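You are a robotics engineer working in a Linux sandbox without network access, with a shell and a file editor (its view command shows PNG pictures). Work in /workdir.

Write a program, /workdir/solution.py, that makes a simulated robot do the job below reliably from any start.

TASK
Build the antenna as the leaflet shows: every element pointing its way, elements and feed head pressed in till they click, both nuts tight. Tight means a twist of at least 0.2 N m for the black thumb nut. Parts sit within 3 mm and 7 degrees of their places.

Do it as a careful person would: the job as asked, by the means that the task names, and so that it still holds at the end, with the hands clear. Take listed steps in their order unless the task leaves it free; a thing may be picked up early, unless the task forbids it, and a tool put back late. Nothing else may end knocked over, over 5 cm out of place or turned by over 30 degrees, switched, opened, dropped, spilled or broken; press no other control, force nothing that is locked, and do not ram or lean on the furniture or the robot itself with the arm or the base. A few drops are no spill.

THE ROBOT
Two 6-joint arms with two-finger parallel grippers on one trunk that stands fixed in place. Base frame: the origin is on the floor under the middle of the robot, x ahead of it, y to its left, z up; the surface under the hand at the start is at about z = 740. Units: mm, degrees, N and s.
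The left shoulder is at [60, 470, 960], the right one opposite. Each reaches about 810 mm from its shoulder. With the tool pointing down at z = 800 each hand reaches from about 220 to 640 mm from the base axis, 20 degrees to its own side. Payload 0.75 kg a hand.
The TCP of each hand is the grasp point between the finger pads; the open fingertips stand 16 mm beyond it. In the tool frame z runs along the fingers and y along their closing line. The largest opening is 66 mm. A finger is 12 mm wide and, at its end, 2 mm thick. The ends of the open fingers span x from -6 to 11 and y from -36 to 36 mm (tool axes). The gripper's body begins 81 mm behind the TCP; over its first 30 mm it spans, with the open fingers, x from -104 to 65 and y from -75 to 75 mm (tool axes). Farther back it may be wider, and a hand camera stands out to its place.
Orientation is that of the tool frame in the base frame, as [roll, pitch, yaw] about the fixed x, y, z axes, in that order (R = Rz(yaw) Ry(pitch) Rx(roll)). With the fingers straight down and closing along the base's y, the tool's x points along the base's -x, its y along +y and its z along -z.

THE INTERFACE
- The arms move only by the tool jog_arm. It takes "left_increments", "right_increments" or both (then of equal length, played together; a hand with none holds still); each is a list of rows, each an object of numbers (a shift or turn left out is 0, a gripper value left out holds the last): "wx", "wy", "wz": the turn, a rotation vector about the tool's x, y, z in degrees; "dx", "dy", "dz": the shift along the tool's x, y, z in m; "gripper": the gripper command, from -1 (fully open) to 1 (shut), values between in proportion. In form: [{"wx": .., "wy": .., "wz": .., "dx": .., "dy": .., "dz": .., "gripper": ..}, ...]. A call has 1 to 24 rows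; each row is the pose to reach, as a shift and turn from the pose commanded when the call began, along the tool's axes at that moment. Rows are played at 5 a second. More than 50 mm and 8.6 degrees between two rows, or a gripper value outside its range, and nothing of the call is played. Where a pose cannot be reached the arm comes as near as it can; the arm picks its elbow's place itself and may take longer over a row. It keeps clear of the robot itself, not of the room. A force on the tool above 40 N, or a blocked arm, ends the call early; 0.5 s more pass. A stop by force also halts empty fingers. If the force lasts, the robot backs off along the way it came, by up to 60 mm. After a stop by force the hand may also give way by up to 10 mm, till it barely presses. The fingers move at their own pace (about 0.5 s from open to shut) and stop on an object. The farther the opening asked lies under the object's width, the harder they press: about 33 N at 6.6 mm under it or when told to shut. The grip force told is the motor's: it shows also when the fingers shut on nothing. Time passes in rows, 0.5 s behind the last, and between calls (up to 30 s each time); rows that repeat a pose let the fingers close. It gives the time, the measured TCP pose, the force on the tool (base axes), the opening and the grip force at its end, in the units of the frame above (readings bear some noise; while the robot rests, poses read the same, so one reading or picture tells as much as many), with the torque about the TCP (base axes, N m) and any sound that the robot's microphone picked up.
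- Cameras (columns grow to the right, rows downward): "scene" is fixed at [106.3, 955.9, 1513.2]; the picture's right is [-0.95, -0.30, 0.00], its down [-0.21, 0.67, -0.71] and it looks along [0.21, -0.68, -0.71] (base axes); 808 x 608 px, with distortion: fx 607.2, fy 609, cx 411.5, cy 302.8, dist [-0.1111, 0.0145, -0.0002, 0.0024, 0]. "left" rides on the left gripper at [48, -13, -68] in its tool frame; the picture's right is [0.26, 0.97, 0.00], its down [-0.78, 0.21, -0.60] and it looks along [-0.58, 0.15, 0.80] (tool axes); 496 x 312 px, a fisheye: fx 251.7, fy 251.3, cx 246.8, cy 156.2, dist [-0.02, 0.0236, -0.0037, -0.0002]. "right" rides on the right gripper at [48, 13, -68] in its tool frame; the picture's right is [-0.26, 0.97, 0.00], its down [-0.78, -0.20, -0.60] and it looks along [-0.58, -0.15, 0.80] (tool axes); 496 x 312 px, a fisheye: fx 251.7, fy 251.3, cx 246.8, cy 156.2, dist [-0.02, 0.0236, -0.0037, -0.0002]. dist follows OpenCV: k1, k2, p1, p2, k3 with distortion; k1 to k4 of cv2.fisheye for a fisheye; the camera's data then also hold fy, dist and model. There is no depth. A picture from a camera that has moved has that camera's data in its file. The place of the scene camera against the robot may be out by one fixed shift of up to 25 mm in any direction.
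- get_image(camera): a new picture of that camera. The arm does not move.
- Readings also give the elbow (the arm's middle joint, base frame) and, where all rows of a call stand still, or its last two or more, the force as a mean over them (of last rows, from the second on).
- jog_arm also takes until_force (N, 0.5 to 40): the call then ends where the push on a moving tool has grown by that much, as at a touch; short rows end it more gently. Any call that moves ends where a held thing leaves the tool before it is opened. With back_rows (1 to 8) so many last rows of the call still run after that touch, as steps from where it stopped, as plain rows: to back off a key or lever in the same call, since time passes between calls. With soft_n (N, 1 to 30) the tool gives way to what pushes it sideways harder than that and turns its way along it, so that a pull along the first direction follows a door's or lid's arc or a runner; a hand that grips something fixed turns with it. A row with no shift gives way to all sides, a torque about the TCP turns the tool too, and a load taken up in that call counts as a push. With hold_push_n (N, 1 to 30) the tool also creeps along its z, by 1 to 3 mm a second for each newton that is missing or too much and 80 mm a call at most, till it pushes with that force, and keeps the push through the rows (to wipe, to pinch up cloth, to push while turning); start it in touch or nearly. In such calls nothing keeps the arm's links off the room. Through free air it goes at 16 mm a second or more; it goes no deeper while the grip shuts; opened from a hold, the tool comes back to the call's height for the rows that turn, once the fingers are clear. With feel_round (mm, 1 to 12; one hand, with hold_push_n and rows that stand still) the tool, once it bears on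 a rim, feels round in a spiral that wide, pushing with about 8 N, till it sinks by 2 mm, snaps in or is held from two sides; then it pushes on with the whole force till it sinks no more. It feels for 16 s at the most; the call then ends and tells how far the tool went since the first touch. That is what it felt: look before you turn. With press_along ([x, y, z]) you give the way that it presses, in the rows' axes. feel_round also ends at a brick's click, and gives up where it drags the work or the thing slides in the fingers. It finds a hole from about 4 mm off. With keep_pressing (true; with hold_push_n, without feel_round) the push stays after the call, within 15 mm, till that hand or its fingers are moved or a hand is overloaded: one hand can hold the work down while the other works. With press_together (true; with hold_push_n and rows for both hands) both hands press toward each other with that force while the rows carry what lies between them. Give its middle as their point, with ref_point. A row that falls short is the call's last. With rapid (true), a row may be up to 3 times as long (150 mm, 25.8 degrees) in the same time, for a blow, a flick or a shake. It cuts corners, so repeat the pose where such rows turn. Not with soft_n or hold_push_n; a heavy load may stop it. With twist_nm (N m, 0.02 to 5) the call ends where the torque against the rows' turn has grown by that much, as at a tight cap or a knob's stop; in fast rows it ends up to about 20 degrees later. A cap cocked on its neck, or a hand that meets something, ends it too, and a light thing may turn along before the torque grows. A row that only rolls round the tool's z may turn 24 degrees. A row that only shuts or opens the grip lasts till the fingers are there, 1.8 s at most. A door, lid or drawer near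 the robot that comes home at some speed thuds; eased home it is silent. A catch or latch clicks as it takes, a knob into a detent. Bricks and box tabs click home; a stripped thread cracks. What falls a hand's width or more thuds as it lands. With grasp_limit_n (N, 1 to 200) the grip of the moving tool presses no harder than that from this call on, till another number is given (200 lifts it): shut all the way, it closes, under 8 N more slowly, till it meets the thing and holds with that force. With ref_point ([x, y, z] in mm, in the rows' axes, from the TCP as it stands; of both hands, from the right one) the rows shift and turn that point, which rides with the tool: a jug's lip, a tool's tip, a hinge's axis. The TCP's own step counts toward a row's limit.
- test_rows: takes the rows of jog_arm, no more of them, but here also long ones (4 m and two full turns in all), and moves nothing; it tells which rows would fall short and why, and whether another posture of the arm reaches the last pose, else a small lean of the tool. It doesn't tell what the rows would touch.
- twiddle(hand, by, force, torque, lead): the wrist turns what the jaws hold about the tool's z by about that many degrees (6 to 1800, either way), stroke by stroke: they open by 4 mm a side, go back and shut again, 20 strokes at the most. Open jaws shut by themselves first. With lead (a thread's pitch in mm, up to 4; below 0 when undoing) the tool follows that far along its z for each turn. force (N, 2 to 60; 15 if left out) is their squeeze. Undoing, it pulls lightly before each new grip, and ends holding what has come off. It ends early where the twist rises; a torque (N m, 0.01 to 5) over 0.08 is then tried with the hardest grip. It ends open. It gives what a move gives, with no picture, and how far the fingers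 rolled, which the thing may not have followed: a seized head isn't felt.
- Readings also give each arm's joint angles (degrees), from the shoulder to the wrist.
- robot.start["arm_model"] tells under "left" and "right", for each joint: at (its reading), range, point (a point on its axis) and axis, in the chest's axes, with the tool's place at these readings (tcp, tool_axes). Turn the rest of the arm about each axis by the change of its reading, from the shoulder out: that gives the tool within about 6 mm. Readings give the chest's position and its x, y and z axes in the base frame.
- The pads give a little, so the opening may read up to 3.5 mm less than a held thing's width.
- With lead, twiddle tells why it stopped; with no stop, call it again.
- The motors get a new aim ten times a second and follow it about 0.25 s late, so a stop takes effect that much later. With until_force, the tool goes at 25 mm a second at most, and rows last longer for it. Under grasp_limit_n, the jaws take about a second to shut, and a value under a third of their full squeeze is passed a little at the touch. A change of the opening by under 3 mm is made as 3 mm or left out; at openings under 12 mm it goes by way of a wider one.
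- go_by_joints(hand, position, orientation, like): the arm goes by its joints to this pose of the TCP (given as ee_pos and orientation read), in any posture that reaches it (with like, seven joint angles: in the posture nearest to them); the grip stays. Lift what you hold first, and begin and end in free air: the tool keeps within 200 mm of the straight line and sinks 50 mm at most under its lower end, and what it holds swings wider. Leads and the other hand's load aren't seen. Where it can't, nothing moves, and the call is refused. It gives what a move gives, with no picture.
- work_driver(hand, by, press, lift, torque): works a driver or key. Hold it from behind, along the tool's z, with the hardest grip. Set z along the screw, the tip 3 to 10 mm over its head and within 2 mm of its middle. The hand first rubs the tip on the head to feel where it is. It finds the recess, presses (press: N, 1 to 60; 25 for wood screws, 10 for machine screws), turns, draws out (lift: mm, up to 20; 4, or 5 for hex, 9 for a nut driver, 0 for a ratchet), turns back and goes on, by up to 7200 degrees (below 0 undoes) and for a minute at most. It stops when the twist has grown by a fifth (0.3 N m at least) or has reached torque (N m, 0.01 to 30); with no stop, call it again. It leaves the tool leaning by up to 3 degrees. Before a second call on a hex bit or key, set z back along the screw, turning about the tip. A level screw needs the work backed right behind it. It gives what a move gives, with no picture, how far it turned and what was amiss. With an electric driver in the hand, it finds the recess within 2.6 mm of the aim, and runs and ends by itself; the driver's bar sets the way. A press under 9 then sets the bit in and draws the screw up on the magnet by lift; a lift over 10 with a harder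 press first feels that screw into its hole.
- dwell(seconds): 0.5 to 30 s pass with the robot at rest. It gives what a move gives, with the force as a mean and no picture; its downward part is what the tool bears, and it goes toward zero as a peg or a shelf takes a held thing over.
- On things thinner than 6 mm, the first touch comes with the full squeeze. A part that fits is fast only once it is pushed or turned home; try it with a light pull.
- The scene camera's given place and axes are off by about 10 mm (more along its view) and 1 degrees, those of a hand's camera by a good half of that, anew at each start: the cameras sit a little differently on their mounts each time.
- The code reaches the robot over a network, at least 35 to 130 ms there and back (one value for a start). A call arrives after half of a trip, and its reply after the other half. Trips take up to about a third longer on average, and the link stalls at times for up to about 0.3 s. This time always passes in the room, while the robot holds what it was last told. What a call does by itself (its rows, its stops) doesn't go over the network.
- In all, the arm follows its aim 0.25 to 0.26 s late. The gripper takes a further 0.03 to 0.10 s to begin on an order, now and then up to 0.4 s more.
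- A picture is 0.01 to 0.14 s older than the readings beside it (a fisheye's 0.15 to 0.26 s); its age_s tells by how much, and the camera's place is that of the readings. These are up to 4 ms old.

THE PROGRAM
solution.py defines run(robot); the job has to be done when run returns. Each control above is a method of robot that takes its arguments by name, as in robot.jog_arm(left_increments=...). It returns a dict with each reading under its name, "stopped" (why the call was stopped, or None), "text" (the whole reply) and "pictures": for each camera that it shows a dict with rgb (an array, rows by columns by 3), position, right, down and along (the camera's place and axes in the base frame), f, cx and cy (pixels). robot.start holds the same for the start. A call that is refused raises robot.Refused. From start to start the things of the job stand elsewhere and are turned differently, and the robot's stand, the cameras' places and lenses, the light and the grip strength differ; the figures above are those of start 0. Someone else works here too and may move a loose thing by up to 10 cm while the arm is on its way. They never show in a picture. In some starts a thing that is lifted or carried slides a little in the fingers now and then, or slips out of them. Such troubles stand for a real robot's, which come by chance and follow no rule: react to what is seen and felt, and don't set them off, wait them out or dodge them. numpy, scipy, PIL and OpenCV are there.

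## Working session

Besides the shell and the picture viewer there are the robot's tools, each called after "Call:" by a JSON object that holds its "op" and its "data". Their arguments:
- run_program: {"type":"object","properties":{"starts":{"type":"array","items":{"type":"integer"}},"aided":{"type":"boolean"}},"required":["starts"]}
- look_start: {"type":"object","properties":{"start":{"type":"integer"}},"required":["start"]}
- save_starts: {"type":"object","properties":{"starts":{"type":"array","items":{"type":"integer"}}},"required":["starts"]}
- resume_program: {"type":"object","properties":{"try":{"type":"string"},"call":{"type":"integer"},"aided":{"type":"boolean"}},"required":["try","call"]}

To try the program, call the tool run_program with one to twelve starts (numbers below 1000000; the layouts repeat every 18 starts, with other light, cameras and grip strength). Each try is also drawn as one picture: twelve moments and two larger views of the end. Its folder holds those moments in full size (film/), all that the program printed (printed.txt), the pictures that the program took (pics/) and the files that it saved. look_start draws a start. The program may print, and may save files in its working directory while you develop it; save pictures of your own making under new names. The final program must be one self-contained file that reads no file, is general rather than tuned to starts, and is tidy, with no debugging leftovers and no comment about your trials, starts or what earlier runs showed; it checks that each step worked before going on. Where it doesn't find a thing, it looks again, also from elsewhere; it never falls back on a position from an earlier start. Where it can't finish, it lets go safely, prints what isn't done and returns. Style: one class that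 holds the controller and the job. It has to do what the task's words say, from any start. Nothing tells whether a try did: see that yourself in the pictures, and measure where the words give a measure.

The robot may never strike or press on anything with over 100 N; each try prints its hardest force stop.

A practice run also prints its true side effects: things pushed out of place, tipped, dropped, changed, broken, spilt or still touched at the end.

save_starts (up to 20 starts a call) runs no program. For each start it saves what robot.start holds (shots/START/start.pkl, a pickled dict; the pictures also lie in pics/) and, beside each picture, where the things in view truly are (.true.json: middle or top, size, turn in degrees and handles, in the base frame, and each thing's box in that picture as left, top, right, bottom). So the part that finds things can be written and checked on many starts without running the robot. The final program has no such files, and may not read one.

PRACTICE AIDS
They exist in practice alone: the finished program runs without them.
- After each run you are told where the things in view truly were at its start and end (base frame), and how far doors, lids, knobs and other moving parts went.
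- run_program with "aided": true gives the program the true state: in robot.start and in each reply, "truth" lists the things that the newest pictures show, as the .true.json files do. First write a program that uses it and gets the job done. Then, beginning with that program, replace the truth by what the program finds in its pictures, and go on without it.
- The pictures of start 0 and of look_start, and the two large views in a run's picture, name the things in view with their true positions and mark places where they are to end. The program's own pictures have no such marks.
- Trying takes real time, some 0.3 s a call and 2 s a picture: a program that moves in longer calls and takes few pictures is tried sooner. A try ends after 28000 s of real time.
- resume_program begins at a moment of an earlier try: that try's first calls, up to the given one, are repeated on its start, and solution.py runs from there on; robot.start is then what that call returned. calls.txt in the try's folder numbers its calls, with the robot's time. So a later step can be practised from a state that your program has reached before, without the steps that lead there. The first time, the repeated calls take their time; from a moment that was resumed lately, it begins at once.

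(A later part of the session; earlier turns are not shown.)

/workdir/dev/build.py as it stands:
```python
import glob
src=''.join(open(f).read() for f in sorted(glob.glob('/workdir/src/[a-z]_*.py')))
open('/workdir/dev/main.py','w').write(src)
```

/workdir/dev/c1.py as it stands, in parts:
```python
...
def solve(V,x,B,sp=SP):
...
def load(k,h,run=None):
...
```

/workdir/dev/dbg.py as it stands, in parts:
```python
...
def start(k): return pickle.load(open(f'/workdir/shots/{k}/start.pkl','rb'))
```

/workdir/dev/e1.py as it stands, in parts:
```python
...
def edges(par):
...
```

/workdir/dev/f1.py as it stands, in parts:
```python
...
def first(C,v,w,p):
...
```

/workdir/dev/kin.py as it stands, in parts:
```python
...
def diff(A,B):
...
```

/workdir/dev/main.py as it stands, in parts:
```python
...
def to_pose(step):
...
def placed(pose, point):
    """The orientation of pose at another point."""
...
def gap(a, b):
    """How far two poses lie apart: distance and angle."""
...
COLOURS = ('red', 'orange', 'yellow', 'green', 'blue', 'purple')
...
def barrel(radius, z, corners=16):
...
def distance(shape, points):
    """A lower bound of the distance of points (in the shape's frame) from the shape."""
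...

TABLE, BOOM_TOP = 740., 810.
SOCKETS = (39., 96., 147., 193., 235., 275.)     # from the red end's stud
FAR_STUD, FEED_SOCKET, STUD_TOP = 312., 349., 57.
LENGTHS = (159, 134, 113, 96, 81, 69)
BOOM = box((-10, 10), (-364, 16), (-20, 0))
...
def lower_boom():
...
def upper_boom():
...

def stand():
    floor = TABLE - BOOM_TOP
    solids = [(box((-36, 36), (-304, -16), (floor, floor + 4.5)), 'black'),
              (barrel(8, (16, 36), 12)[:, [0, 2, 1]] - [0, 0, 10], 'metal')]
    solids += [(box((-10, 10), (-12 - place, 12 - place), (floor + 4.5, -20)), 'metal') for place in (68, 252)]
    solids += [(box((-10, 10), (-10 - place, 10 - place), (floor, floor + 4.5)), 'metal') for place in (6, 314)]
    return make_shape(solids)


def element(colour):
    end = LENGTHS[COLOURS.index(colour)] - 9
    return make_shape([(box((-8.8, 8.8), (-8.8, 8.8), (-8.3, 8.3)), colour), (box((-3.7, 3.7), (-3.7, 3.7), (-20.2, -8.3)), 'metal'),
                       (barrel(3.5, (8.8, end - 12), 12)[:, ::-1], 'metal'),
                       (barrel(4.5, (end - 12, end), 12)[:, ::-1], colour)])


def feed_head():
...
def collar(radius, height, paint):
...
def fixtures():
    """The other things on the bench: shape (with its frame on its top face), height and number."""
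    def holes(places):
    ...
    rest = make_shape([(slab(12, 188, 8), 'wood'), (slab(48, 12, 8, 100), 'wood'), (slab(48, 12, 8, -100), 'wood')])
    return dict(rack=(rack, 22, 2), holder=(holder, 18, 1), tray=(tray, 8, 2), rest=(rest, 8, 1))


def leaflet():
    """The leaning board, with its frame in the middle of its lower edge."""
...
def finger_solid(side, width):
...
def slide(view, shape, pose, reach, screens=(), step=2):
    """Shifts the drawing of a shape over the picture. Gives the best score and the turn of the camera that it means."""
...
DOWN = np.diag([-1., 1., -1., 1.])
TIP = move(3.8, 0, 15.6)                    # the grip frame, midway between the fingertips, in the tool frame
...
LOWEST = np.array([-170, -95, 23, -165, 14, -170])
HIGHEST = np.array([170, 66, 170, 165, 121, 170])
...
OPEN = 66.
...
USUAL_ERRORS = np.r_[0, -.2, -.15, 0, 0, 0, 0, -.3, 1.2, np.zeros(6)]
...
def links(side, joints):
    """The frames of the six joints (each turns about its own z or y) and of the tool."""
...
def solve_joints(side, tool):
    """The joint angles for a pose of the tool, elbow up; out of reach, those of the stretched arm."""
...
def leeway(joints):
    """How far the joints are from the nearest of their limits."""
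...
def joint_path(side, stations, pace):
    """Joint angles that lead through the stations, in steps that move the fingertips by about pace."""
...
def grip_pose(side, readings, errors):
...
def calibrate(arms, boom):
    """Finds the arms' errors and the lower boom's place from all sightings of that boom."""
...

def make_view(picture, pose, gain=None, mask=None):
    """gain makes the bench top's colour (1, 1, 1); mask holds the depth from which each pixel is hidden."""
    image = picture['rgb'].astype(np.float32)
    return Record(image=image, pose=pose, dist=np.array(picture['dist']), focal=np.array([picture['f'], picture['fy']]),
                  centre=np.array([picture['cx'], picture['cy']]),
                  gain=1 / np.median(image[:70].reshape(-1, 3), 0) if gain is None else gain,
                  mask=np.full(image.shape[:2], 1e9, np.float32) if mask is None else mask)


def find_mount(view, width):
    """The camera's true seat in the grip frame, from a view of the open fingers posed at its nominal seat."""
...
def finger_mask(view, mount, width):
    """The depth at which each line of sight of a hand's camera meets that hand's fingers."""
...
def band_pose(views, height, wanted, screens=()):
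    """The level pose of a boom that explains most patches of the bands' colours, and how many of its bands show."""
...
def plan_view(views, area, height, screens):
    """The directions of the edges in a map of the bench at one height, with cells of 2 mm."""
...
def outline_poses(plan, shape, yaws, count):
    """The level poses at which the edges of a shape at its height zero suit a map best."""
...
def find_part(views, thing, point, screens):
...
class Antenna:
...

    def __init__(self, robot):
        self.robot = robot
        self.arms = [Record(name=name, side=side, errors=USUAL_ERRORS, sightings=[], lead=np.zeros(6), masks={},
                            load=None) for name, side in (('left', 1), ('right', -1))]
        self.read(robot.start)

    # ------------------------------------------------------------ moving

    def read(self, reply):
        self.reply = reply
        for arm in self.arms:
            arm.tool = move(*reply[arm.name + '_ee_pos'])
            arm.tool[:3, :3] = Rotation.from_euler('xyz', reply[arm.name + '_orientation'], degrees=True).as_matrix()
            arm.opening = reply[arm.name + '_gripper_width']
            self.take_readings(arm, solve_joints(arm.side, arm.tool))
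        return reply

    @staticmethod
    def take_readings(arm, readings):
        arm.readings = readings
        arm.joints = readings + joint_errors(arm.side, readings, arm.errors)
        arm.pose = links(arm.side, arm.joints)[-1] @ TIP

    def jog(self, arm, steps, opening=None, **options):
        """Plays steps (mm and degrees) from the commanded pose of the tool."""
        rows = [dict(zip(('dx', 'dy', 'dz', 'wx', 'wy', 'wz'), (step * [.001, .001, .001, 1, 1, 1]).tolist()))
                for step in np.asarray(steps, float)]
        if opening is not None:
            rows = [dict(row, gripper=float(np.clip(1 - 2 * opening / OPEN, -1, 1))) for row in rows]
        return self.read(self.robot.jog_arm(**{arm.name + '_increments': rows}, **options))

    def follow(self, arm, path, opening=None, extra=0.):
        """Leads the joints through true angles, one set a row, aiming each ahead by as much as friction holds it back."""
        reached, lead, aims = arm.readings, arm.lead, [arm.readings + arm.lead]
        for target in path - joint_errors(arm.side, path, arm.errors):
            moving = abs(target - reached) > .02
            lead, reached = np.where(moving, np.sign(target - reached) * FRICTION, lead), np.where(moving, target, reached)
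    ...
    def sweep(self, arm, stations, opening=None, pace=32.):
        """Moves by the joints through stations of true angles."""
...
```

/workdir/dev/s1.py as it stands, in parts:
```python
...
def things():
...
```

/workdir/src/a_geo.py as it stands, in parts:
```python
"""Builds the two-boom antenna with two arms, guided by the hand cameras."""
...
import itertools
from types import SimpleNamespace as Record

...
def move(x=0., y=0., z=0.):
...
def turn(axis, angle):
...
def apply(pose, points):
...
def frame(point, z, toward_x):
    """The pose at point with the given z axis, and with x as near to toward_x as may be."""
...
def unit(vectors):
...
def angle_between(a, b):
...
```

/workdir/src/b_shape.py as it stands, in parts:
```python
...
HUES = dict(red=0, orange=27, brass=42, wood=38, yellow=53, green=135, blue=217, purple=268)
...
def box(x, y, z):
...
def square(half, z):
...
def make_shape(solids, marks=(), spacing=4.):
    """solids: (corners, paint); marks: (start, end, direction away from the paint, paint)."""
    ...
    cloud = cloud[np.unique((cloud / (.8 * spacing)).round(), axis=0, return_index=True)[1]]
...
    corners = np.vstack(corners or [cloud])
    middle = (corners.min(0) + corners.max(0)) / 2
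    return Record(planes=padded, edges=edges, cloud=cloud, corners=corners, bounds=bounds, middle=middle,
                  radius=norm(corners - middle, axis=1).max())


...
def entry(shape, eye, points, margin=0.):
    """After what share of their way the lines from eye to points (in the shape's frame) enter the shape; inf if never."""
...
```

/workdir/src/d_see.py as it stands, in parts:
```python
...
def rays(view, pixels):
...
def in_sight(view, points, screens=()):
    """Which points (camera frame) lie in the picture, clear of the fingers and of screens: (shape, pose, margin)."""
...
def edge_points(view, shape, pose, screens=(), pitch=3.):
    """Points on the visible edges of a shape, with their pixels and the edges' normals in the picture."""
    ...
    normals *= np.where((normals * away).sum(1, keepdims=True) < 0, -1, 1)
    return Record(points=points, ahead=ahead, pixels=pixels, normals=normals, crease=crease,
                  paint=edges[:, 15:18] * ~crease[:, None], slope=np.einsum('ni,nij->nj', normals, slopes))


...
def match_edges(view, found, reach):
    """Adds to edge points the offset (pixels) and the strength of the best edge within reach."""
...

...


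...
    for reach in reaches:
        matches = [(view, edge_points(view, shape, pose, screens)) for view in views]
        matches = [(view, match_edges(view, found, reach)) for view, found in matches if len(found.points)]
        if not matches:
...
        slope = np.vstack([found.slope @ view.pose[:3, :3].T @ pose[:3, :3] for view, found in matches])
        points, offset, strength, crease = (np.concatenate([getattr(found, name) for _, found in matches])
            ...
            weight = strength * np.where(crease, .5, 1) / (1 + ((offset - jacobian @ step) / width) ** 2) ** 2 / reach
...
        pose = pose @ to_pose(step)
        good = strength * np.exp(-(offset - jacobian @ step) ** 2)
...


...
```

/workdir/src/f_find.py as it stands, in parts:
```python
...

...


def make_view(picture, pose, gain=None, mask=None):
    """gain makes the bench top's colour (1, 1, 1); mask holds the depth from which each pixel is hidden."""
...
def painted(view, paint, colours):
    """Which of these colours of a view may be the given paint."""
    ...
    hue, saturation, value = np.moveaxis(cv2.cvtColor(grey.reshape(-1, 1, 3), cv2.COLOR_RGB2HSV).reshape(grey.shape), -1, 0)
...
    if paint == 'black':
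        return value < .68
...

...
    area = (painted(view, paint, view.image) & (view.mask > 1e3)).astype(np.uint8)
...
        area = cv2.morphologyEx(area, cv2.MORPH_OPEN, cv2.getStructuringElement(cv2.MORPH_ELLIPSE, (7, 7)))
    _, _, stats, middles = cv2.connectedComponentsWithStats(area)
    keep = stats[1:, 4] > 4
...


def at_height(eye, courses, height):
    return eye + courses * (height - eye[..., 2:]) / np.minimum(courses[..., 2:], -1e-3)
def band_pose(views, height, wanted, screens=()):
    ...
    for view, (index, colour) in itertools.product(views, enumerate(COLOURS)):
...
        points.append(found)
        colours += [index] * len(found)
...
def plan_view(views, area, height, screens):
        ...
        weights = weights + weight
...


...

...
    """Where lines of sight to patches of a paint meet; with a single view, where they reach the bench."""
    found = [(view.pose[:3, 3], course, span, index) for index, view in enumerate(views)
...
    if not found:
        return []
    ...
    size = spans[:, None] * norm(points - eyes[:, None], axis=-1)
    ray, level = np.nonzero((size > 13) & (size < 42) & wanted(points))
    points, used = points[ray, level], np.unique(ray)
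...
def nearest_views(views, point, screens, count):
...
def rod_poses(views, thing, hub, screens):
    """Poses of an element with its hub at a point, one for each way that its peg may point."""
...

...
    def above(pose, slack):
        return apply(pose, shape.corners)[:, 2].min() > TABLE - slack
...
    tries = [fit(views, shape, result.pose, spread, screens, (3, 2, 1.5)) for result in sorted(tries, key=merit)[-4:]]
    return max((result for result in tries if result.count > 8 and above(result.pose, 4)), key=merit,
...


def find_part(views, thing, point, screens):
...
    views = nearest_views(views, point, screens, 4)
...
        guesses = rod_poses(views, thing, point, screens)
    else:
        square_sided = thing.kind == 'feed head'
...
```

```bash
cd /workdir; python3 - <<'E'
import re
def sub(f,a,b):
    s=open(f).read(); assert s.count(a)==1,(f,a,s.count(a)); open(f,'w').write(s.replace(a,b))
f='src/d_see.py'
sub(f,'''def fit(views, shape, guess, spread, screens=(), reaches=(5, 3, 2, 1.5), start=None):
    """The pose of a shape that suits the pictures best. spread: how far it may lie from guess along and about
    its own axes (six numbers). Gives the pose, the matches and the share of the edge points that agree."""
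    pose, stiffness = guess if start is None else start, 1 / np.square(spread, dtype=float)
    matches, good = [], np.zeros(0)
    for reach in reaches:
        matches = [(view, edge_points(view, shape, pose, screens)) for view in views]
        matches = [(view, match_edges(view, found, reach)) for view, found in matches if len(found.points)]
        if not matches:
            return Record(pose=pose, score=0., count=0, good=np.zeros(0), solid=np.zeros(0), knowledge=np.zeros((6, 6)))
''','''def screens_before(views, points, screens):
    """Those screens that come near the lines of sight to the points."""
    points = points[::len(points) // 40 + 1]
    return [(shape, pose, margin) for shape, pose, margin in screens if any(
        entry(shape, apply(inv(pose), view.pose[:3, 3]), apply(inv(pose), points), 12.).min() < 1 for view in views)]


def fit(views, shape, guess, spread, screens=(), reaches=(5, 3, 2, 1.5), start=None, about=None):
    """The pose of a shape that suits the pictures best. spread: how far it may lie from guess along and about the axes
    of a frame (its own unless told). Gives the pose, what the pictures tell of it and the share of edge points that agree."""
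    pose, local = guess if start is None else start, np.eye(4) if about is None else inv(about) @ guess
    measure = np.kron(np.eye(2), local[:3, :3])
    measure[:3, 3:] = np.radians(np.cross(local[:3, 3], local[:3, :3].T).T)
    stiffness = measure.T / np.square(spread) @ measure
    for reach in reaches:
        matches = [(view, edge_points(view, shape, pose, screens)) for view in views]
        matches = [(view, match_edges(view, found, reach)) for view, found in matches if len(found.points)]
        if not matches:
            return Record(pose=pose, score=0., count=0, good=np.zeros(0), knowledge=np.zeros((6, 6)))
''')
sub(f,'''            step = np.linalg.solve(jacobian.T * weight @ jacobian + np.diag(stiffness),
                                   jacobian.T @ (weight * offset) - stiffness * astray)
''','''            step = np.linalg.solve(jacobian.T * weight @ jacobian + stiffness, jacobian.T @ (weight * offset) - stiffness @ astray)
''')
sub(f,'''    return Record(pose=pose, matches=matches, good=good[~crease], count=(~crease).sum(),
                  score=good[~crease].sum() / max((~crease).sum(), 1), knowledge=jacobian.T * good ** 2 @ jacobian / 4,
                  solid=np.concatenate([found.solid for _, found in matches])[~crease])
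''','''    return Record(pose=pose, good=good[~crease], count=(~crease).sum(), score=good[~crease].sum() / max((~crease).sum(), 1),
                  knowledge=jacobian.T * good ** 2 @ jacobian / 4)
''')
sub(f,"crease=crease, solid=edges[:, 19],\n","crease=crease,\n")
f='src/f_find.py'
sub(f,", blobs={},\n",",\n")
sub(f,'''    if paint == 'white':
        return (saturation < .2) & (value > 1.45)
    if paint == 'metal':
        return (saturation < .2) & (value > 1.15)
''','''    if paint in BRIGHTNESS:
        return (saturation < .2) & (value > BRIGHTNESS[paint])
''')
sub(f,'''def make_view(''','''BRIGHTNESS = {'metal': 1.15, 'white': 1.4, 'bright white': 2.1}


def make_view(''')
s=open(f).read(); a=s.index('def blobs'); b=s.index('def at_height')
s=s[:a]+'''def blobs(view, paint, screens=()):
    """The lines of sight to the patches of a paint that lie beside the screens, and the angles (radians) that they span."""
    area = (painted(view, paint, view.image) & (view.mask > 1e3)).astype(np.uint8)
    rows, columns = np.nonzero(area)
    area[rows, columns] = in_sight(view, rays(view, np.c_[columns, rows]) * 900, screens)
    if paint not in HUES:
        area = cv2.morphologyEx(area, cv2.MORPH_OPEN, cv2.getStructuringElement(cv2.MORPH_ELLIPSE, (7, 7)))
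    _, _, stats, middles = cv2.connectedComponentsWithStats(area)
    keep = stats[1:, 4] > 4
    return rays(view, middles[1:][keep]) @ view.pose[:3, :3].T, np.sqrt(stats[1:, 4][keep]) / view.focal[0]


'''+s[b:]
open(f,'w').write(s)
sub(f,'''        found = at_height(view.pose[:3, 3], blobs(view, colour)[0], height - 3)
        found = found[in_sight(view, apply(inv(view.pose), found), screens) & (abs(found[:, 0] - 450) < 300)]
''','''        found = at_height(view.pose[:3, 3], blobs(view, colour, screens)[0], height - 3)
        found = found[abs(found[:, 0] - 450) < 350]
''')
sub(f,'''    return Record(cells=cells, slopes=np.gradient(cv2.GaussianBlur(total / weights, (0, 0), .8), axis=(0, 1)))
''','''    known = cv2.erode((weights > 1e-20).astype(np.uint8), np.ones((7, 7)))[..., None]
    return Record(cells=cells, slopes=np.gradient(cv2.GaussianBlur(total / weights, (0, 0), .8), axis=(0, 1)) * known)
''')
sub(f,'''def meeting_points(views, paint, sizes, wanted):
    """Where lines of sight to patches of a paint meet; with a single view, where they reach the bench."""
    found = [(view.pose[:3, 3], course, span, index) for index, view in enumerate(views)
             for course, span in zip(*blobs(view, paint))]
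''','''def meeting_points(views, paint, screens, wanted):
    """Where lines of sight to patches of a paint meet; with a single view, where they reach the bench."""
    found = [(view.pose[:3, 3], course, span, index) for index, view in enumerate(views)
             for course, span in zip(*blobs(view, paint, screens))]
''')
sub(f,"(size > sizes[0]) & (size < sizes[1])","(size > 13) & (size < 42)")
sub(f,'''def best_fit(views, shape, guesses, spread, screens):
    """The best fit from any of the guesses that keeps above the bench, or None."""
    def above(pose, slack):
        return apply(pose, shape.corners)[:, 2].min() > TABLE - slack
    tries = [fit(views, shape, guess, spread, screens, (4, 2)) for guess in guesses if above(guess, 8)]
    tries = [fit(views, shape, result.pose, spread, screens, (3, 2, 1.5)) for result in sorted(tries, key=merit)[-4:]]
    return max((result for result in tries if result.count > 8 and above(result.pose, 4)), key=merit, default=None)
''','''def best_fit(views, shape, guesses, spread, screens, reach=4):
    """The best fit from any of the guesses that keeps above the bench."""
    def above(pose, slack):
        return apply(pose, shape.corners)[:, 2].min() > TABLE - slack
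    screens = screens_before(views, apply(guesses[0], shape.cloud), screens)
    tries = [fit(views, shape, guess, spread, screens, (reach, reach / 2)) for guess in guesses if above(guess, 8)]
    tries = [fit(views, shape, result.pose, spread, screens, (3, 2, 1.5)) for result in sorted(tries, key=merit)[-4:]]
    return max((result for result in tries if result.count > 8 and above(result.pose, 4)), key=merit,
               default=Record(pose=guesses[0], score=0., count=0))
''')
sub(f,'''    """The best fit of a small part around a point, or None."""
    views = nearest_views(views, point, screens, 4)
    if not views:
        return None
    if thing.kind == 'element':
        guesses = rod_poses(views, thing, point, screens)
''','''    """The best fit of a small part around a point."""
    views = nearest_views(views, point, screens, 4)
    if views and thing.kind == 'element':
        guesses = rod_poses(views, thing, point, screens)
''')
E
cat > src/g_plan.py <<'E'

# ---------------------------------------------------------------- planning: room, grasps and routes from hand to hand

SHUT = 0.
GAPE = 9.                                   # by how much the fingers open beyond what they are to take


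@functools.lru_cache(maxsize=None)
def hand_shape(side, width):
    """Fingers, rail, motor, camera and wrist; all but the fingers with some room to spare."""
    body = [box((-33, 25), (-78, 78), (-133, -86)), box((-111, -30), (-25, 25), (-163, -94)),
            box((33, 65), (-17 - 13 * side, 17 - 13 * side), (-111, -75)), box((-45, 45), (-36, 36), (-260, -125))]
    return make_shape([(corners, 'black') for corners in [finger_solid(k, width) for k in (1, -1)] + body], spacing=6.)


def clearance(shape, pose, points, limit=16.):
    """How far a shape at a pose keeps from the points, up to a limit."""
    local = (points - pose[:3, 3]) @ pose[:3, :3]
    local = local[((local > shape.bounds[:, 0].min(0) - limit) & (local < shape.bounds[:, 1].max(0) + limit)).all(1)]
    for planes, (low, high) in zip(shape.planes, shape.bounds):
        near = local[((local > low - limit) & (local < high + limit)).all(1)]
        limit = min(limit, (near @ planes[:, :3].T + planes[:, 3]).max(1).min(initial=limit))
        limit = max(limit, -4.)
        if limit < 0:
            break
    return limit


def headroom(shape, poses):
    """How far a shape keeps above the bench top."""
    return (poses[..., 2, :3] @ shape.corners.T).min(-1) + poses[..., 2, 3] - TABLE


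def crowding(room, least, enough):
    """The cost of having so little room."""
    return np.where(room < least, np.inf, 6 * np.clip((enough - room) / (enough - least), 0, 1) ** 2)


def strain(side, poses):
    """The cost of having the fingertips at these poses, for the nearness of the joints to their limits."""
    return crowding(leeway(solve_joints(side, poses @ inv(TIP))), 2, 18)


def lean(poses):
    return angle_between(poses[..., :3, 2], (0, 0, -1))


def pinches(frames, width, pitches, depths, cost, firm=False, passing=False):
    """Grasps that close along the y of one of the frames. depths: how far the tips pass its origin, and what that costs.
    A firm grasp will do to mount the part, a passing one to hold it between two others."""
    rows = [(pose @ turn('y', pitch) @ turn('z', flip) @ move(z=depth), width, cost + extra + min(abs(pitch), 60) / 30,
             firm and abs(pitch) <= 45, passing and pitch % 30 == 0 and not extra)
            for pose, pitch, flip, (depth, extra) in itertools.product(frames, pitches, (0, 180), depths.items())]
    return np.array(rows, [('pose', float, (4, 4)), ('width', float), ('cost', float), ('firm', bool), ('passing', bool)])


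def make_grasps(kind, shape):
    all_round, slanted = range(-180, 180, 15), range(-45, 46, 15)
    if kind == 'element':
        sets = [pinches([DOWN], 17.6, all_round, {3: 0, 0: 1, -2: 3}, 0, firm=True)]
        for along, spin in itertools.product((21, 31, 42, 54, 70, 90, 115, 140), all_round):
            if along < shape.corners[:, 0].max() - 4:
                sets.append(pinches([move(along) @ turn('x', spin) @ DOWN], 7, slanted, {6: 0, 4: .3, 2.5: 1.5},
                                    1 + abs(along - 42) / 20, passing=spin % 45 == 0 and along <= 70))
    elif kind == 'feed head':
        sides = turn('z', np.array([0, 90])) @ DOWN
        sets = [pinches(sides, 22, all_round, {4: 0, 0: 1, -3: 2}, 0, firm=True, passing=True),
                pinches(move(z=-20) @ sides, 7.4, all_round, {3: 0}, 2, passing=True)]
    elif kind == 'upper boom':
        sets = [pinches([move(0, -174 - off, -10) @ turn('y', roll) @ turn('z', 90) @ DOWN], 20, slanted, {6: 0, 3: 1},
                        abs(off) / 10, firm=roll == 0 and abs(off) <= 30, passing=abs(off) <= 30)
                for off in (0, -15, 15, -30, 30, -50, 50, -80, 80, -120, 120, -160, 160) for roll in (0, 90, 180, 270)]
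    else:
        sides = turn('z', np.arange(0, 180, 15)) @ DOWN
        ends = [sides] + [turn('x', 180) @ sides] * (kind == 'spacer')
        width = 2 * shape.corners[:, 0].max()
        sets = [pinches(np.concatenate(ends), width, slanted, {4: 0, 1: 1, -2: 3}, 0, firm=True, passing=True),
                pinches(sides, width, (-120, -105, -90, -75, -60, 60, 75, 90, 105, 120, 150, 180, -150), {4: 0, 1: 1}, 1)]
    return np.concatenate(sets)


def symmetries(kind):
    """The turns of a part that leave it the same, and those that leave it looking nearly the same."""
    quarters, spins = np.arange(0, 360, 90), turn('z', np.arange(0, 360, 15))
    if kind == 'element':
        return np.eye(4)[None], turn('x', quarters)
    if kind == 'upper boom':
        return np.eye(4)[None], move(z=-10) @ turn('y', quarters) @ move(z=10)
    if kind == 'feed head':
        return turn('z', quarters), np.concatenate([turn('x', quarters), turn('y', quarters[1::2])])
    return np.concatenate([spins] + [spins @ turn('x', 180)] * (kind == 'spacer')), np.eye(4)[None]


def cheapest(costs, extra, patience=400):
    """The least sum of a cost and of extra(its index), which is worked out only where it matters; and that index."""
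    best = np.inf, None
    for index in np.argsort(costs)[:patience]:
        if not costs[index] < best[0] - .3:
            break
        best = min(best, (costs[index] + extra(index), index), key=lambda pair: pair[0])
    return best


def cheapest_chain(nodes, edges, check_node, check_edge, bound, patience=1500):
    """The cheapest way through layers of nodes with matrices of edges between them. The checks give further costs."""
    checked, best = set(), (bound, None)
    for _ in range(patience):
        totals, back = nodes[0], []
        for edge, node in zip(edges, nodes[1:]):
            sums = totals[:, None] + edge
            back.append(sums.argmin(0))
            totals = sums[back[-1], np.arange(len(node))] + node
        chain = [totals.argmin()]
        total = totals[chain[0]]
        if not total < best[0] - 1:
            break
        for pointers in back[::-1]:
            chain.insert(0, pointers[chain[0]])
        for item in [*enumerate(chain), *zip(itertools.count(), chain, chain[1:])]:
            if item not in checked and total < best[0]:
                checked.add(item)
                costs, check = (nodes, check_node) if len(item) == 2 else (edges, check_edge)
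                extra = check(*item)
                costs[item[0]][item[1:]] += extra
                total += extra
        if total < best[0]:
            best = total, chain
    return best


def meeting_poses(left, right):
    """Poses of a part at which two hands with these grasps might meet in front of the robot, and their costs."""
    x, y, z, yaw, pitch, roll = (axis.ravel() for axis in np.meshgrid(
        (350, 410), (0, 70), TABLE + np.array([150, 190]), (0, -30, 30), (0, 30), (0, -25, 25)))
    down = unit(left[:3, 2] + right[:3, 2])
    across = frame((left[:3, 3] + right[:3, 3]) / 2, down, np.cross(left[:3, 2], right[:3, 2]))
    poses = move(x, y, z) @ turn('z', yaw) @ turn('y', -pitch) @ turn('x', roll) @ turn('x', 180) @ inv(across)
    return poses, (x - 350) / 200 + (z - TABLE - 150) / 40 + (abs(yaw) + pitch + abs(roll)) / 100
E
python3 - <<'E'
def sub(f,a,b):
    s=open(f).read(); assert s.count(a)==1,(f,a,s.count(a)); open(f,'w').write(s.replace(a,b))
sub('/workdir/src/a_geo.py','import itertools\n','import functools\nimport itertools\n')
f='/workdir/src/b_shape.py'
sub(f,'''    corners = np.vstack(corners or [cloud])
''','''    bounds = np.array([(points.min(0), points.max(0)) for points in corners])
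    corners = np.vstack(corners or [cloud])
''')
sub(f,"corners=corners, middle=middle,","corners=corners, bounds=bounds, middle=middle,")
E
cd dev; python3 build.py; python3 - <<'E'
from dbg import *
l=turn('x',-45)@DOWN; r=turn('x',45)@DOWN
print(l[:3,2],r[:3,2]); P,c=meeting_poses(l,r); i=c.argmin(); print((P[i]@l)[:3,2:].T,(P[i]@r)[:3,2:].T)
import time;t=time.time()
for k,s in(('element',element('red')),('feed head',feed_head()),('upper boom',upper_boom()),('spacer',collar(10,20,'white')),('nut',collar(13,17,'black'))):
    g=make_grasps(k,s); print(k,len(g),g['firm'].sum(),g['passing'].sum(),'%.1f'%(time.time()-t))
print(len(hand_shape(1,20).cloud),len(stand().cloud),len(leaflet().cloud),time.time()-t)
E
```

```text
[ 0.   -0.71 -0.71] [ 0.    0.71 -0.71]
[[  0.    -0.71  -0.71]
 [350.     0.   890.  ]] [[  0.     0.71  -0.71]
 [350.     0.   890.  ]]
element 8208 42 240 0.3
feed head 384 84 96 0.3
upper boom 1456 140 120 0.3
spacer 1632 1008 144 0.3
nut 1128 504 72 0.4
5242 4310 4056 0.4424278736114502
```

```bash
cd /workdir; python3 - <<'E'
def sub(f,a,b):
    s=open(f).read(); assert s.count(a)==1,(f,a,s.count(a)); open(f,'w').write(s.replace(a,b))
f='src/c_models.py'
s=open(f).read(); a=s.index('def stand'); b=s.index('def element')
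s=s[:a]+'''def base_plate():
    return make_shape([(box((-36, 36), (-304, -16), (FLOOR, FLOOR + 4.5)), 'black')], spacing=6)


def stand():
    solids = [(barrel(8, (16, 36), 12)[:, [0, 2, 1]] - [0, 0, 10], 'metal')]
    solids += [(box((-10, 10), (-12 - place, 12 - place), (FLOOR + 4.5, -20)), 'metal') for place in (68, 252)]
    solids += [(box((-10, 10), (-10 - place, 10 - place), (FLOOR, FLOOR + 4.5)), 'metal') for place in (6, 314)]
    return make_shape(solids)


def shoulders():
    return make_shape([(barrel(radius, heights) + [60, 470 * side, 0], 'black') for side in (1, -1)
                       for radius, heights in ((115, (TABLE, TABLE + 25)), (80, (TABLE + 25, 1030)))], spacing=12)


'''+s[b:]
open(f,'w').write(s)
sub(f,"TABLE, BOOM_TOP = 740., 810.\n","TABLE, BOOM_TOP = 740., 810.\nFLOOR = TABLE - BOOM_TOP\nBENCH = ((-275, 260), (-730, 400))           # where things may lie, from the red end's stud\n")
sub(f,'''shape (with its frame on its top face), height and number."""''','''shape (with its frame on its top face), paint, height and number."""''')
sub(f,"dict(rack=(rack, 22, 2), holder=(holder, 18, 1), tray=(tray, 8, 2), rest=(rest, 8, 1))","dict(rack=(rack, 'white', 22, 2), holder=(holder, 'white', 18, 1), tray=(tray, 'wood', 8, 2),\n                rest=(rest, 'wood', 8, 1))")
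f='src/h_ctl.py'
s=open(f).read(); a=s.index('    def __init__'); b=s.index('    # ------------------------------------------------------------ moving')
s=s[:a]+'''    def __init__(self, robot):
        self.robot = robot
        self.arms = [Record(name=name, side=side, errors=USUAL_ERRORS, sightings=[], lead=np.zeros(6), masks={},
                            gain=None, load=None, parked=False) for name, side in (('left', 1), ('right', -1))]
        self.things = []
        self.add('shoulders', shoulders(), 'black', np.eye(4))
        self.boom = self.add('lower boom', lower_boom(), 'many')
        for colour in COLOURS:
            self.add_parts('element', colour, element(colour), 2)
        self.add_parts('spacer', 'brass', collar(10, 20, 'brass'))
        self.add_parts('spacer', 'white', collar(10, 20, 'white'))
        self.add_parts('upper boom', 'many', upper_boom())
        self.add_parts('nut', 'black', collar(12.8, NUT_HEIGHT, 'black'), 2)
        self.add_parts('feed head', 'white', feed_head())
        self.read(robot.start)
        for arm in self.arms:
            picture = robot.start['pictures'][arm.name]
            arm.mount = inv(arm.tool @ TIP) @ frame(picture['position'], picture['along'], picture['right'])

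    def add(self, kind, shape, paint, pose=None, loose=False, **more):
        self.things.append(Record(number=len(self.things), kind=kind, shape=shape, paint=paint, pose=pose, loose=loose, **more))
        return self.things[-1]

    def add_parts(self, kind, paint, shape, count=1):
        same, alike = symmetries(kind)
        grasps = make_grasps(kind, shape)
        for _ in range(count):
            self.add(kind, shape, paint, loose=True, same=same, alike=alike, grasps=grasps, last_seen=None, failures=0)

    def other(self, arm):
        return self.arms[arm is self.arms[0]]

    def holder(self, thing):
        return next((arm for arm in self.arms if arm.load is thing), None)

'''+s[b:]
s+='''

    def surroundings(self, arm, *apart, hands=True):
        """Points on all that an arm has to keep clear of."""
        other = self.other(arm)
        bodies = [(thing.shape, thing.pose) for thing in self.things
                  if thing.pose is not None and thing is not arm.load and thing not in apart]
        bodies += [(hand_shape(other.side, round(other.opening)), other.pose)] * hands
        return np.vstack([apply(pose, shape.cloud) for shape, pose in bodies])

    @staticmethod
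    def room(arm, pose, points, opening=None):
        """How far a hand at a pose, and what it holds, keep from the points and from the bench."""
        bodies = [(hand_shape(arm.side, round(opening or arm.opening)), pose)]
        if arm.load:
            bodies.append((arm.load.shape, pose @ inv(arm.grasp)))
        return min(min(clearance(shape, place, points), headroom(shape, place)) for shape, place in bodies)

    def travel(self, arm, goal, opening=None):
        """Moves by the joints to a pose, round whatever is in the way."""
        def joints_at(pose):
            return np.clip(solve_joints(arm.side, pose @ inv(TIP)), LOWEST + 1, HIGHEST - 1)

        def trouble(index):
            poses = links(arm.side, joint_path(arm.side, [arm.joints, *ways[index]], 14))[-1] @ TIP
            steps = np.arange(len(poses))
            needed = np.minimum(15, np.minimum(ends[0] - 2 + 3 * steps, ends[1] - 2 + 3 * steps[::-1]))
            cost = 0.
            for step in np.argsort(poses[:, 2, 3]):
                cost += max(0, needed[step] - self.room(arm, poses[step], points, widest)) ** 2 / 4
                if cost > 60:
                    return np.inf
            return cost

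        points, widest, end = self.surroundings(arm), max(arm.opening, opening or 0), joints_at(goal)
        ends = [self.room(arm, pose, points, widest) for pose in (arm.pose, goal)]
        ways = [[end]]
        for heights in itertools.product((0, 40, 100, 170), repeat=2):
            lifted = [joints_at(move(z=height) @ pose) for height, pose in zip(heights, (arm.pose, goal))]
            for x, z in ((0, 0), (380, 950), (420, 1030)):
                middle = links(arm.side, (lifted[0] + lifted[1]) / 2)[-1] @ TIP
                ways.append(lifted[:1] + [joints_at(placed(middle, (x, middle[1, 3], z)))] * (x > 0) + lifted[1:] + [end])
        lengths = np.array([norm(np.diff([arm.joints, *way], axis=0), axis=1).sum() / 25 for way in ways])
        index = cheapest(lengths, trouble)[1]
        if index is None:
            raise RuntimeError(f'the {arm.name} arm finds no free way')
        arm.parked = False
        self.sweep(arm, ways[index], opening)

    def park(self, arm):
        if not arm.parked:
            self.travel(arm, move(280, 540 * arm.side, 1000) @ DOWN)
            arm.parked = True

    def set_fingers(self, arm, opening):
        self.jog(arm, np.zeros((3, 6)), opening)
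'''
open(f,'w').write(s)
sub(f,"        arm.pose = links(arm.side, arm.joints)[-1] @ TIP\n","        arm.pose = links(arm.side, arm.joints)[-1] @ TIP\n        if arm.load:\n            arm.load.pose = arm.pose @ inv(arm.grasp)\n")
sub('src/c_models.py',"FAR_STUD, FEED_SOCKET, STUD_TOP = 312., 349., 57.\n","FAR_STUD, FEED_SOCKET, STUD_TOP, NUT_HEIGHT = 312., 349., 57., 17.3\n")
E
cat > src/i_look.py <<'E'

    # ------------------------------------------------------------ looking

    def screens(self, *apart):
        """The known things, as what may hide others."""
        return [(thing.shape, thing.pose, .5) for thing in self.things if thing.pose is not None and thing not in apart]

    def pose_view(self, view):
        """Gives a view its camera's place and its finger mask, by the present calibration."""
        arm = self.arms[view.side < 0]
        view.pose = grip_pose(arm.side, view.readings, arm.errors) @ to_pose(arm.errors[9:]) @ arm.mount
        if arm.gain is not None:
            if view.opening not in arm.masks:
                arm.masks[view.opening] = finger_mask(view, arm.mount, view.opening)
            view.gain, view.mask = arm.gain, arm.masks[view.opening]
        return view

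    def look(self, arm):
        self.read(self.robot.dwell(seconds=.5))
        view = make_view(self.robot.get_image(camera=arm.name)['pictures'][arm.name])
        view.side, view.readings, view.opening = arm.side, arm.readings, round(arm.opening)
        return self.pose_view(view)

    def vantage(self, arm, target, reach, like, *apart):
        """A pose of the hand, turned much as like is, from which its camera sees a point at that reach; and its cost."""
        yaw, pitch, roll, stretch = (axis.ravel() for axis in np.meshgrid(
            (0, -20, 20, -45, 45, -90, 90, -135, 135, 180), (0, -15, 15, -30, 30), (0, -15, 15, -30, 30), (1, 1.25, 1.6)))
        aims = apply(arm.mount, np.outer(reach * stretch, unit(np.array([0, -.3, 1]))))
        poses = move(*target) @ turn('y', pitch) @ turn('x', roll) @ turn('z', yaw) @ placed(like, 0) @ move(*-aims.T)
        costs = abs(yaw) / 40 + np.hypot(pitch, roll) / 15 + 8 * (stretch - 1) + strain(arm.side, poses)
        points = self.surroundings(arm, hands=False)
        screens = [(shape, inv(pose)) for shape, pose, _ in self.screens(arm.load, *apart)]

        def trouble(index):
            eye = apply(poses[index], arm.mount[:3, 3])
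            hidden = any(entry(shape, apply(local, eye), apply(local, [target]))[0] < .93 for shape, local in screens)
            return crowding(self.room(arm, poses[index], points), 14, 16) + 3 * hidden
        cost, index = cheapest(costs, trouble, 150)
        return cost, None if index is None else poses[index]

    def look_at(self, arms, target, reach, like, *apart):
        """A view of a point by whichever of the arms has the best one, in a list that is empty if none has any."""
        options = [(*self.vantage(arm, target, reach, like, *apart), arm) for arm in arms]
        _, pose, arm = min(options, key=lambda option: option[0] + 3 * (option[2].load is not None) + option[2].parked)
        if pose is None:
            return []
        self.park(self.other(arm))
        self.travel(arm, pose, None if arm.load else OPEN)
        return [self.look(arm)]

    def sight_boom(self, view):
        """Finds the lower boom in a view and takes that into the calibration."""
        arm, boom = self.arms[view.side < 0], self.boom
        reach = 40 if not arm.sightings else 24 if len(arm.sightings) < 4 else 12
        swing = slide(self.pose_view(view), boom.shape, boom.pose, reach)[1]
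        result = fit([view], boom.shape, view.pose @ swing @ inv(view.pose) @ boom.pose, [10, 10, 10, 3, 3, 3],
                     reaches=(7, 5, 3, 2, 1.5))
        if result.score > .45 and result.count > 110:
            root = np.linalg.cholesky(result.knowledge + 1e-6 * np.eye(6)).T
            arm.sightings.append((view.readings, inv(view.pose) @ result.pose, root))
            boom.pose = calibrate(self.arms, boom.pose)

    def seat_camera(self, arm, views):
        """Finds how a camera sits on its hand, from what stays the same in its views: the open fingers."""
        still = Record(**vars(views[0]))
        still.image, still.gain = (np.median([getattr(view, name) for view in views], 0).astype(np.float32)
                                   for name in ('image', 'gain'))
        still.pose = arm.mount
        mount, score = find_mount(still, arm.opening)
        if score > .6:
            arm.mount, arm.gain, arm.masks = mount, still.gain, {}
        return score > .6

    def find_lower_boom(self):
        """Looks along the bench from above until the colour bands of the lower boom show."""
        left, views = self.arms[0], []
        for x, y, yaw in ((380, 200, 0), (380, 330, 0), (360, 80, 0), (420, 460, 0), (480, 260, 20), (300, 260, -20)):
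            self.travel(left, move(x, y, TABLE + 250) @ turn('z', yaw) @ DOWN, OPEN)
            views.append(self.look(left))
            pose, bands = max((band_pose([view], BOOM_TOP, lambda poses: (poses[:, 1, 1] > .95) & (poses[:, 0, 3] > 370))
                               for view in views), key=lambda found: found[1])
            if len(views) > 1 and bands > 6:
                self.boom.pose = pose
                return views
        raise RuntimeError('the lower boom is not to be seen')

    def calibrate_arms(self):
        """Shows the lower boom to each hand's camera from several sides, and learns how arms and cameras are off."""
        self.park(self.arms[1])
        views = self.find_lower_boom()
        slants = ((0, 0, 0, 250), (0, 15, 25, 200), (70, 0, -15, 210), (165, 25, 0, 240), (-65, -10, 0, 210), (-15, -30, 0, 200),
                  (0, -10, -30, 200))
        for arm, places in zip(self.arms, ((150, 230, 200, 150, 70, 110, 60), (250, 270, 240, 260, 290, 230, 280))):
            for attempt in range(3):
                for place, (yaw, pitch, roll, reach) in zip(places, slants):
                    like = turn('y', pitch) @ turn('x', roll * arm.side * -1) @ turn('z', yaw * arm.side + 20 * attempt) @ DOWN
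                    views += self.look_at([arm], apply(self.boom.pose, (0, -place, 0)), reach + 25, like)
                own = [view for view in views if view.side == arm.side]
                arm.sightings = []
                if self.seat_camera(arm, own):
                    for view in own:
                        self.sight_boom(view)
                if len(arm.sightings) >= 5:
                    break
            else:
                raise RuntimeError(f'the {arm.name} camera does not make out the lower boom')
        self.read(self.reply)
        return [self.pose_view(view) for view in views]

    def stations(self, yaw=0.):
        """Views that cover the bench, one after the other."""
        for row, y in enumerate(np.linspace(BENCH[1][1] - 90, BENCH[1][0] + 90, 7)):
            for x in (-150, 90)[::1 if row % 2 else -1]:
                target = apply(self.boom.pose, (x, y, FLOOR))
                yield from self.look_at(self.arms, target, 320, turn('z', yaw) @ DOWN)

    def find_fixtures(self, views):
        """Finds the leaflet, the racks, the trays and the like, to keep clear of them."""
        self.add('stand', stand(), 'white', self.boom.pose)
        self.add('base plate', base_plate(), 'black', self.boom.pose)
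        screens, area = self.screens(), BENCH + self.boom.pose[:2, 3:]
        board = leaflet()
        plan = plan_view(views, [(area[0, 1] - 160, area[0, 1] + 40), area[1]], TABLE, screens)
        guess = outline_poses(plan, board, np.arange(-15, 15, .5), 1)[0]
        near = nearest_views(views, apply(guess, (20, 0, 30)), [], 6)
        self.add('leaflet', board, 'many', fit(near, board, guess, [8, 8, .1, .1, 10, 2], screens, (8, 5, 3, 2)).pose)
        plans = {height: plan_view(views, area, TABLE + height, screens) for height in (8, 20)}
        for kind, (shape, paint, height, count) in fixtures().items():
            guesses = outline_poses(plans[8 if height < 10 else 20], shape, np.arange(-45, 45, 2.), count + 3)
            results = [fit(nearest_views(views, guess[:3, 3], screens, 5), shape, placed(guess, (*guess[:2, 3], TABLE + height)),
                           [4, 4, 1, .3, .3, 3], screens) for guess in guesses]
            for result in sorted(results, key=merit)[-count:]:
                if result.score > .3:
                    self.add(kind, shape, paint, result.pose)

    def vacant(self, points):
        """Which points lie over the bench, before the leaflet and outside all known things."""
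        flat = points.reshape(-1, 3)
        local = apply(inv(self.boom.pose), flat)[:, :2]
        free = ((local > np.array(BENCH)[:, 0]) & (local < np.array(BENCH)[:, 1])).all(1)
        for thing in self.things:
            if thing.pose is not None and free.any():
                local = apply(inv(thing.pose), flat[free])
                behind = (thing.kind == 'leaflet') & (local[:, 0] > 0) & (abs(local[:, 1]) < 220)
                free[free] = (distance(thing.shape, local) > 3) & ~behind
        return free.reshape(points.shape[:-1])

    def candidates(self, views, thing):
        """Fits of a part at all the places in the views where it might be."""
        def masks(*paints):
            return [(other.shape, other.pose, 1.5) for other in self.things
                    if other.pose is not None and (other.paint in paints or other.kind == 'element')]
        screens = self.screens()
        if thing.kind == 'upper boom':
            pose = band_pose(views, TABLE + 25, lambda poses: self.vacant(apply(poses, thing.shape.middle + [0, 0, 8])),
                             masks('many'))[0]
            near = nearest_views(views, apply(pose, thing.shape.middle), [], 6)
            return [best_fit(near, thing.shape, pose @ thing.alike, [6, 6, 6, 3, 8, 3], screens, 6)]
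        points = meeting_points(views, thing.paint, masks('many', thing.paint), self.vacant)
        if thing.paint == 'white':
            points += meeting_points(views, 'bright white', masks('many'), self.vacant)
            points += [apply(other.pose, (0, 0, 11)) for other in self.things if other.kind == 'holder']
        return [find_part(views, thing, point, screens) for index, point in enumerate(points)
                if all(norm(point - earlier) > 4 for earlier in points[:index])]

    def missing(self):
        return [thing for thing in self.things if thing.pose is None]

    def detect(self, views):
        """Looks in the views for the parts whose places are not known. The best fits are dealt out first."""
        for large in (True, False):
            sorts = {(thing.kind, thing.paint): thing for thing in self.missing() if (thing.kind == 'upper boom') == large}
            finds = [(result, sort) for sort, thing in sorts.items() for result in self.candidates(views, thing)]
            for result, sort in sorted(finds, key=lambda find: -find[0].score * find[0].count / (find[0].count + 10)):
                thing = next((thing for thing in self.missing() if (thing.kind, thing.paint) == sort), None)
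                if thing and result.score > .42 and result.count > 20 and self.vacant(result.pose[:3, 3]):
                    thing.pose = result.pose

    def survey(self):
        views = self.calibrate_arms() + list(self.stations())
        self.find_fixtures(views)
        self.detect(views)
        for yaw in (70, -70):
            if self.missing():
                views += self.stations(yaw)
                self.detect(views)

    @staticmethod
    def lose(thing):
        if thing.pose is not None:
            thing.last_seen, thing.pose = apply(thing.pose, thing.shape.middle), None

    def search(self, thing, views=()):
        """Looks for a part: in the views at hand, round the place where it was, and then all over the bench."""
        def more_views():
            for yaw, pitch, roll in ((0, 0, 0), (20, -20, 20), (-60, 10, -20)) if thing.last_seen is not None else ():
                like = turn('y', pitch) @ turn('x', roll) @ turn('z', yaw) @ DOWN
                yield self.look_at(self.arms, np.r_[thing.last_seen[:2], TABLE], 300, like)
            for yaw in (0, 70, -70):
                yield list(self.stations(yaw))
                for other in self.things:
                    if other.loose and other.paint == thing.paint and not self.holder(other):
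                        self.lose(other)
        views = list(views)
        for fresh in more_views():
            views += fresh
            if len(views) > 1:
                self.detect(views)
            if thing.pose is not None:
                return
        raise RuntimeError(f'the {thing.paint} {thing.kind} is not to be found')

    def confirm(self, thing, views):
        """Refines the pose of a part on the bench. Tells whether it lies as was thought; if not, it is sought."""
        screens, before = self.screens(thing), thing.pose
        result = best_fit(views, thing.shape, before @ thing.alike, [3, 3, 3, 5, 5, 5], screens, 6)
        latest = fit(views[-1:], thing.shape, result.pose, [.5] * 6, screens, (1.5,))
        if result.score < .38 or (latest.count > 15 and latest.score < .25):
            self.lose(thing)
            self.search(thing, views[-1:])
            return False
        thing.pose = result.pose
        far, turned = gap(before, thing.pose)
        return far < 5 and turned < 12
E
python3 - <<'E'
def sub(f,a,b):
    s=open(f).read(); assert s.count(a)==1,(f,a,s.count(a)); open(f,'w').write(s.replace(a,b))
f='/workdir/src/f_find.py'
sub(f,"def make_view(picture, pose, gain=None, mask=None):","def make_view(picture):")
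sub(f,"Record(image=image, pose=pose, dist","Record(image=image, dist")
sub(f,'''                  centre=np.array([picture['cx'], picture['cy']]),
                  gain=1 / np.median(image[:70].reshape(-1, 3), 0) if gain is None else gain,
                  mask=np.full(image.shape[:2], 1e9, np.float32) if mask is None else mask)''','''                  centre=np.array([picture['cx'], picture['cy']]), gain=1 / np.median(image[:70].reshape(-1, 3), 0),
                  mask=np.full(image.shape[:2], 1e9, np.float32))''')
E
cat > dev/devrun.py <<'E'
import sys,os,time,traceback; sys.path.insert(0,'/workdir/dev')
from dbg import *
import main
T0=time.time()
def say(*a):
    with open('notes.txt','a') as f: print(*a,file=f)
class Proxy:
    def __init__(s,robot,n=0): s.robot=robot; s.n=n; s.start=robot.start; s.Refused=robot.Refused; s.pics=0
    def __getattr__(s,name):
        f=getattr(s.robot,name)
        def g(**k):
            s.n+=1; r=f(**k)
            if name=='get_image': s.pics+=1
            elif r.get('stopped') or name=='twiddle' or set(k)-{'left_increments','right_increments','seconds'} or 'click' in r['text'] or 'thud' in r['text']:
                txt=[l for l in r['text'].split('\n') if not l.startswith(('left_','right_','chest','t:'))]
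                say(f'   #{s.n}',name,{a:np.round(b,2).tolist() for a,b in k.items() if 'incr' not in a and a!='hand'},' | '.join(txt)[:400])
            return r
        return g
def P6(P): return None if P is None else np.r_[P[:3,3],Rotation.from_matrix(P[:3,:3]).as_euler('xyz',degrees=True)].round(1).tolist()
def nm(t): return f'{t.paint} {t.kind}{t.number}'
class Dev(Antenna):
    def look(s,arm):
        v=super().look(arm); os.makedirs('views',exist_ok=True); s.nv=getattr(s,'nv',0)+1; v.n=s.nv
        d=dict(vars(v),image=v.image.astype('u1'),mask=None,things=[(t.number,t.pose) for t in s.things],arms=[(a.pose,a.opening) for a in s.arms],mount=arm.mount,call=s.robot.n)
        pickle.dump(d,open(f'views/{s.nv}.pkl','wb')); return v
    def save(s,tag):
        s.read(s.robot.dwell(seconds=.5)); os.makedirs('ck',exist_ok=True)
        st={k:v for k,v in vars(s).items() if k not in('robot','reply')}
        masks=[a.masks for a in s.arms]
        for a in s.arms: a.masks={}
        keep=[(t,t.grasps) for t in s.things if hasattr(t,'grasps')]
        for t,_ in keep: t.grasps=None
        pickle.dump(st,open(f'ck/{s.robot.n}.pkl','wb'))
        for t,g in keep: t.grasps=g
        for a,m in zip(s.arms,masks): a.masks=m
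        say(f'== ck {s.robot.n} {tag} t={s.reply["t"]:.0f} real={time.time()-T0:.0f} cpu={time.process_time():.0f} view={getattr(s,"nv",0)}')
def restore(c,path):
    st=pickle.load(open(path,'rb')); vars(c).update(st); G={}
    for t in c.things:
        if hasattr(t,'grasps'):
            if (t.kind,t.paint) not in G: G[t.kind,t.paint]=make_grasps(t.kind,t.shape)
            t.grasps=G[t.kind,t.paint]; t.same,t.alike=symmetries(t.kind)
    return c
def begin(robot,cls=Dev):
    if robot.start['t']>1:
        path=open('/workdir/dev/resume.txt').read().strip(); c=restore(cls.__new__(cls),path)
        c.robot=Proxy(robot,int(os.path.basename(path)[:-4])); c.read(robot.start); return c,True
    return cls(Proxy(robot)),False
E
cat > dev/t2.py <<'E'
from devrun import *
class D(Dev):
    def detect(s,views):
        t=time.process_time(); super().detect(views); say('detect',len(views),'cpu %.0f'%(time.process_time()-t),'missing',[nm(t) for t in s.missing()])
        pickle.dump([dict(vars(v),image=v.image.astype('u1'),mask=None) for v in views],open('survey.pkl','wb'))
def run(robot):
    c,_=begin(robot,D)
    try:
        c.survey()
        say(P6(c.boom.pose),[(len(a.sightings),a.errors[:6].round(1)) for a in c.arms],[t.kind for t in c.things[20:]])
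    except Exception: say(traceback.format_exc())
    c.save('survey')
E
cd dev; python3 build.py; cat > ../solution.py <<'E'
import sys; sys.path.insert(0,'/workdir/dev')
from t2 import run
E
python3 -c "import t2"; python3 -c "
import pickle;s=pickle.load(open('/workdir/shots/0/start.pkl','rb'));print(s.keys(),s['pictures'].keys())"
```

```text
dict_keys(['stopped', 'text', 't', 'left_ee_pos', 'left_orientation', 'left_contact_force', 'left_moment', 'left_gripper_width', 'left_finger_force', 'left_joint angles', 'left_elbow', 'right_ee_pos', 'right_orientation', 'right_contact_force', 'right_moment', 'right_gripper_width', 'right_finger_force', 'right_joint angles', 'right_elbow', 'chest position', 'chest axes', 'pictures', 'arm_model']) dict_keys(['scene', 'right', 'left'])
```

Call:
{"op": "run_program", "data": {"starts": [0]}}

```text
start 0: the program ran to its end; ended at 330 s after 190 calls; force stops 0; side effects: none; picture: runs/013_start0/film.png
truly, at the start (base frame, mm): upper boom middle [268.0, 174.0, 758.0], turned -90.0 degrees; red antenna element middle [568.0, 428.0, 747.0], turned 74.0 degrees; red antenna element middle [595.0, -278.0, 747.0], turned -4.0 degrees; orange antenna element middle [579.0, 236.0, 747.0], turned 180.0 degrees; orange antenna element middle [404.0, -77.0, 761.0], turned 89.0 degrees; yellow antenna element middle [206.0, 367.0, 747.0], turned -98.0 degrees; yellow antenna element middle [494.0, 118.0, 752.0], turned -75.0 degrees; green antenna element middle [369.0, 593.0, 747.0], turned -87.0 degrees; green antenna element middle [431.0, -7.0, 747.0], turned -158.0 degrees; blue antenna element middle [543.0, 315.0, 747.0], turned 141.0 degrees; blue antenna element middle [315.0, -173.0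, 747.0], turned -91.0 degrees; purple antenna element middle [248.0, 598.0, 748.0], turned -170.0 degrees; purple antenna element middle [589.0, 21.0, 748.0], turned -87.0 degrees; brass spacer middle [258.0, 646.0, 750.0], turned -179.0 degrees; white spacer middle [352.0, 327.0, 750.0], turned 5.0 degrees; black thumb nut middle [260.0, -161.0, 756.0], turned 130.0 degrees
truly, at the end (base frame, mm): upper boom middle [268.0, 174.0, 758.0], turned -90.0 degrees; red antenna element middle [568.0, 428.0, 747.0], turned 74.0 degrees; red antenna element middle [595.0, -278.0, 747.0], turned -4.0 degrees; orange antenna element middle [579.0, 236.0, 747.0], turned 180.0 degrees; orange antenna element middle [404.0, -77.0, 761.0], turned 89.0 degrees; yellow antenna element middle [206.0, 367.0, 747.0], turned -98.0 degrees; yellow antenna element middle [494.0, 118.0, 752.0], turned -75.0 degrees; green antenna element middle [369.0, 593.0, 747.0], turned -87.0 degrees; green antenna element middle [431.0, -7.0, 747.0], turned -158.0 degrees; blue antenna element middle [543.0, 315.0, 747.0], turned 141.0 degrees; blue antenna element middle [315.0, -173.0, 747.0], turned -91.0 degrees; purple antenna element middle [248.0, 598.0, 748.0], turned -170.0 degrees; purple antenna element middle [589.0, 21.0, 748.0], turned -87.0 degrees; brass spacer middle [258.0, 646.0, 750.0], turned -179.0 degrees; white spacer middle [352.0, 327.0, 750.0], turned 5.0 degrees; black thumb nut middle [260.0, -161.0, 756.0], turned 130.0 degrees
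```

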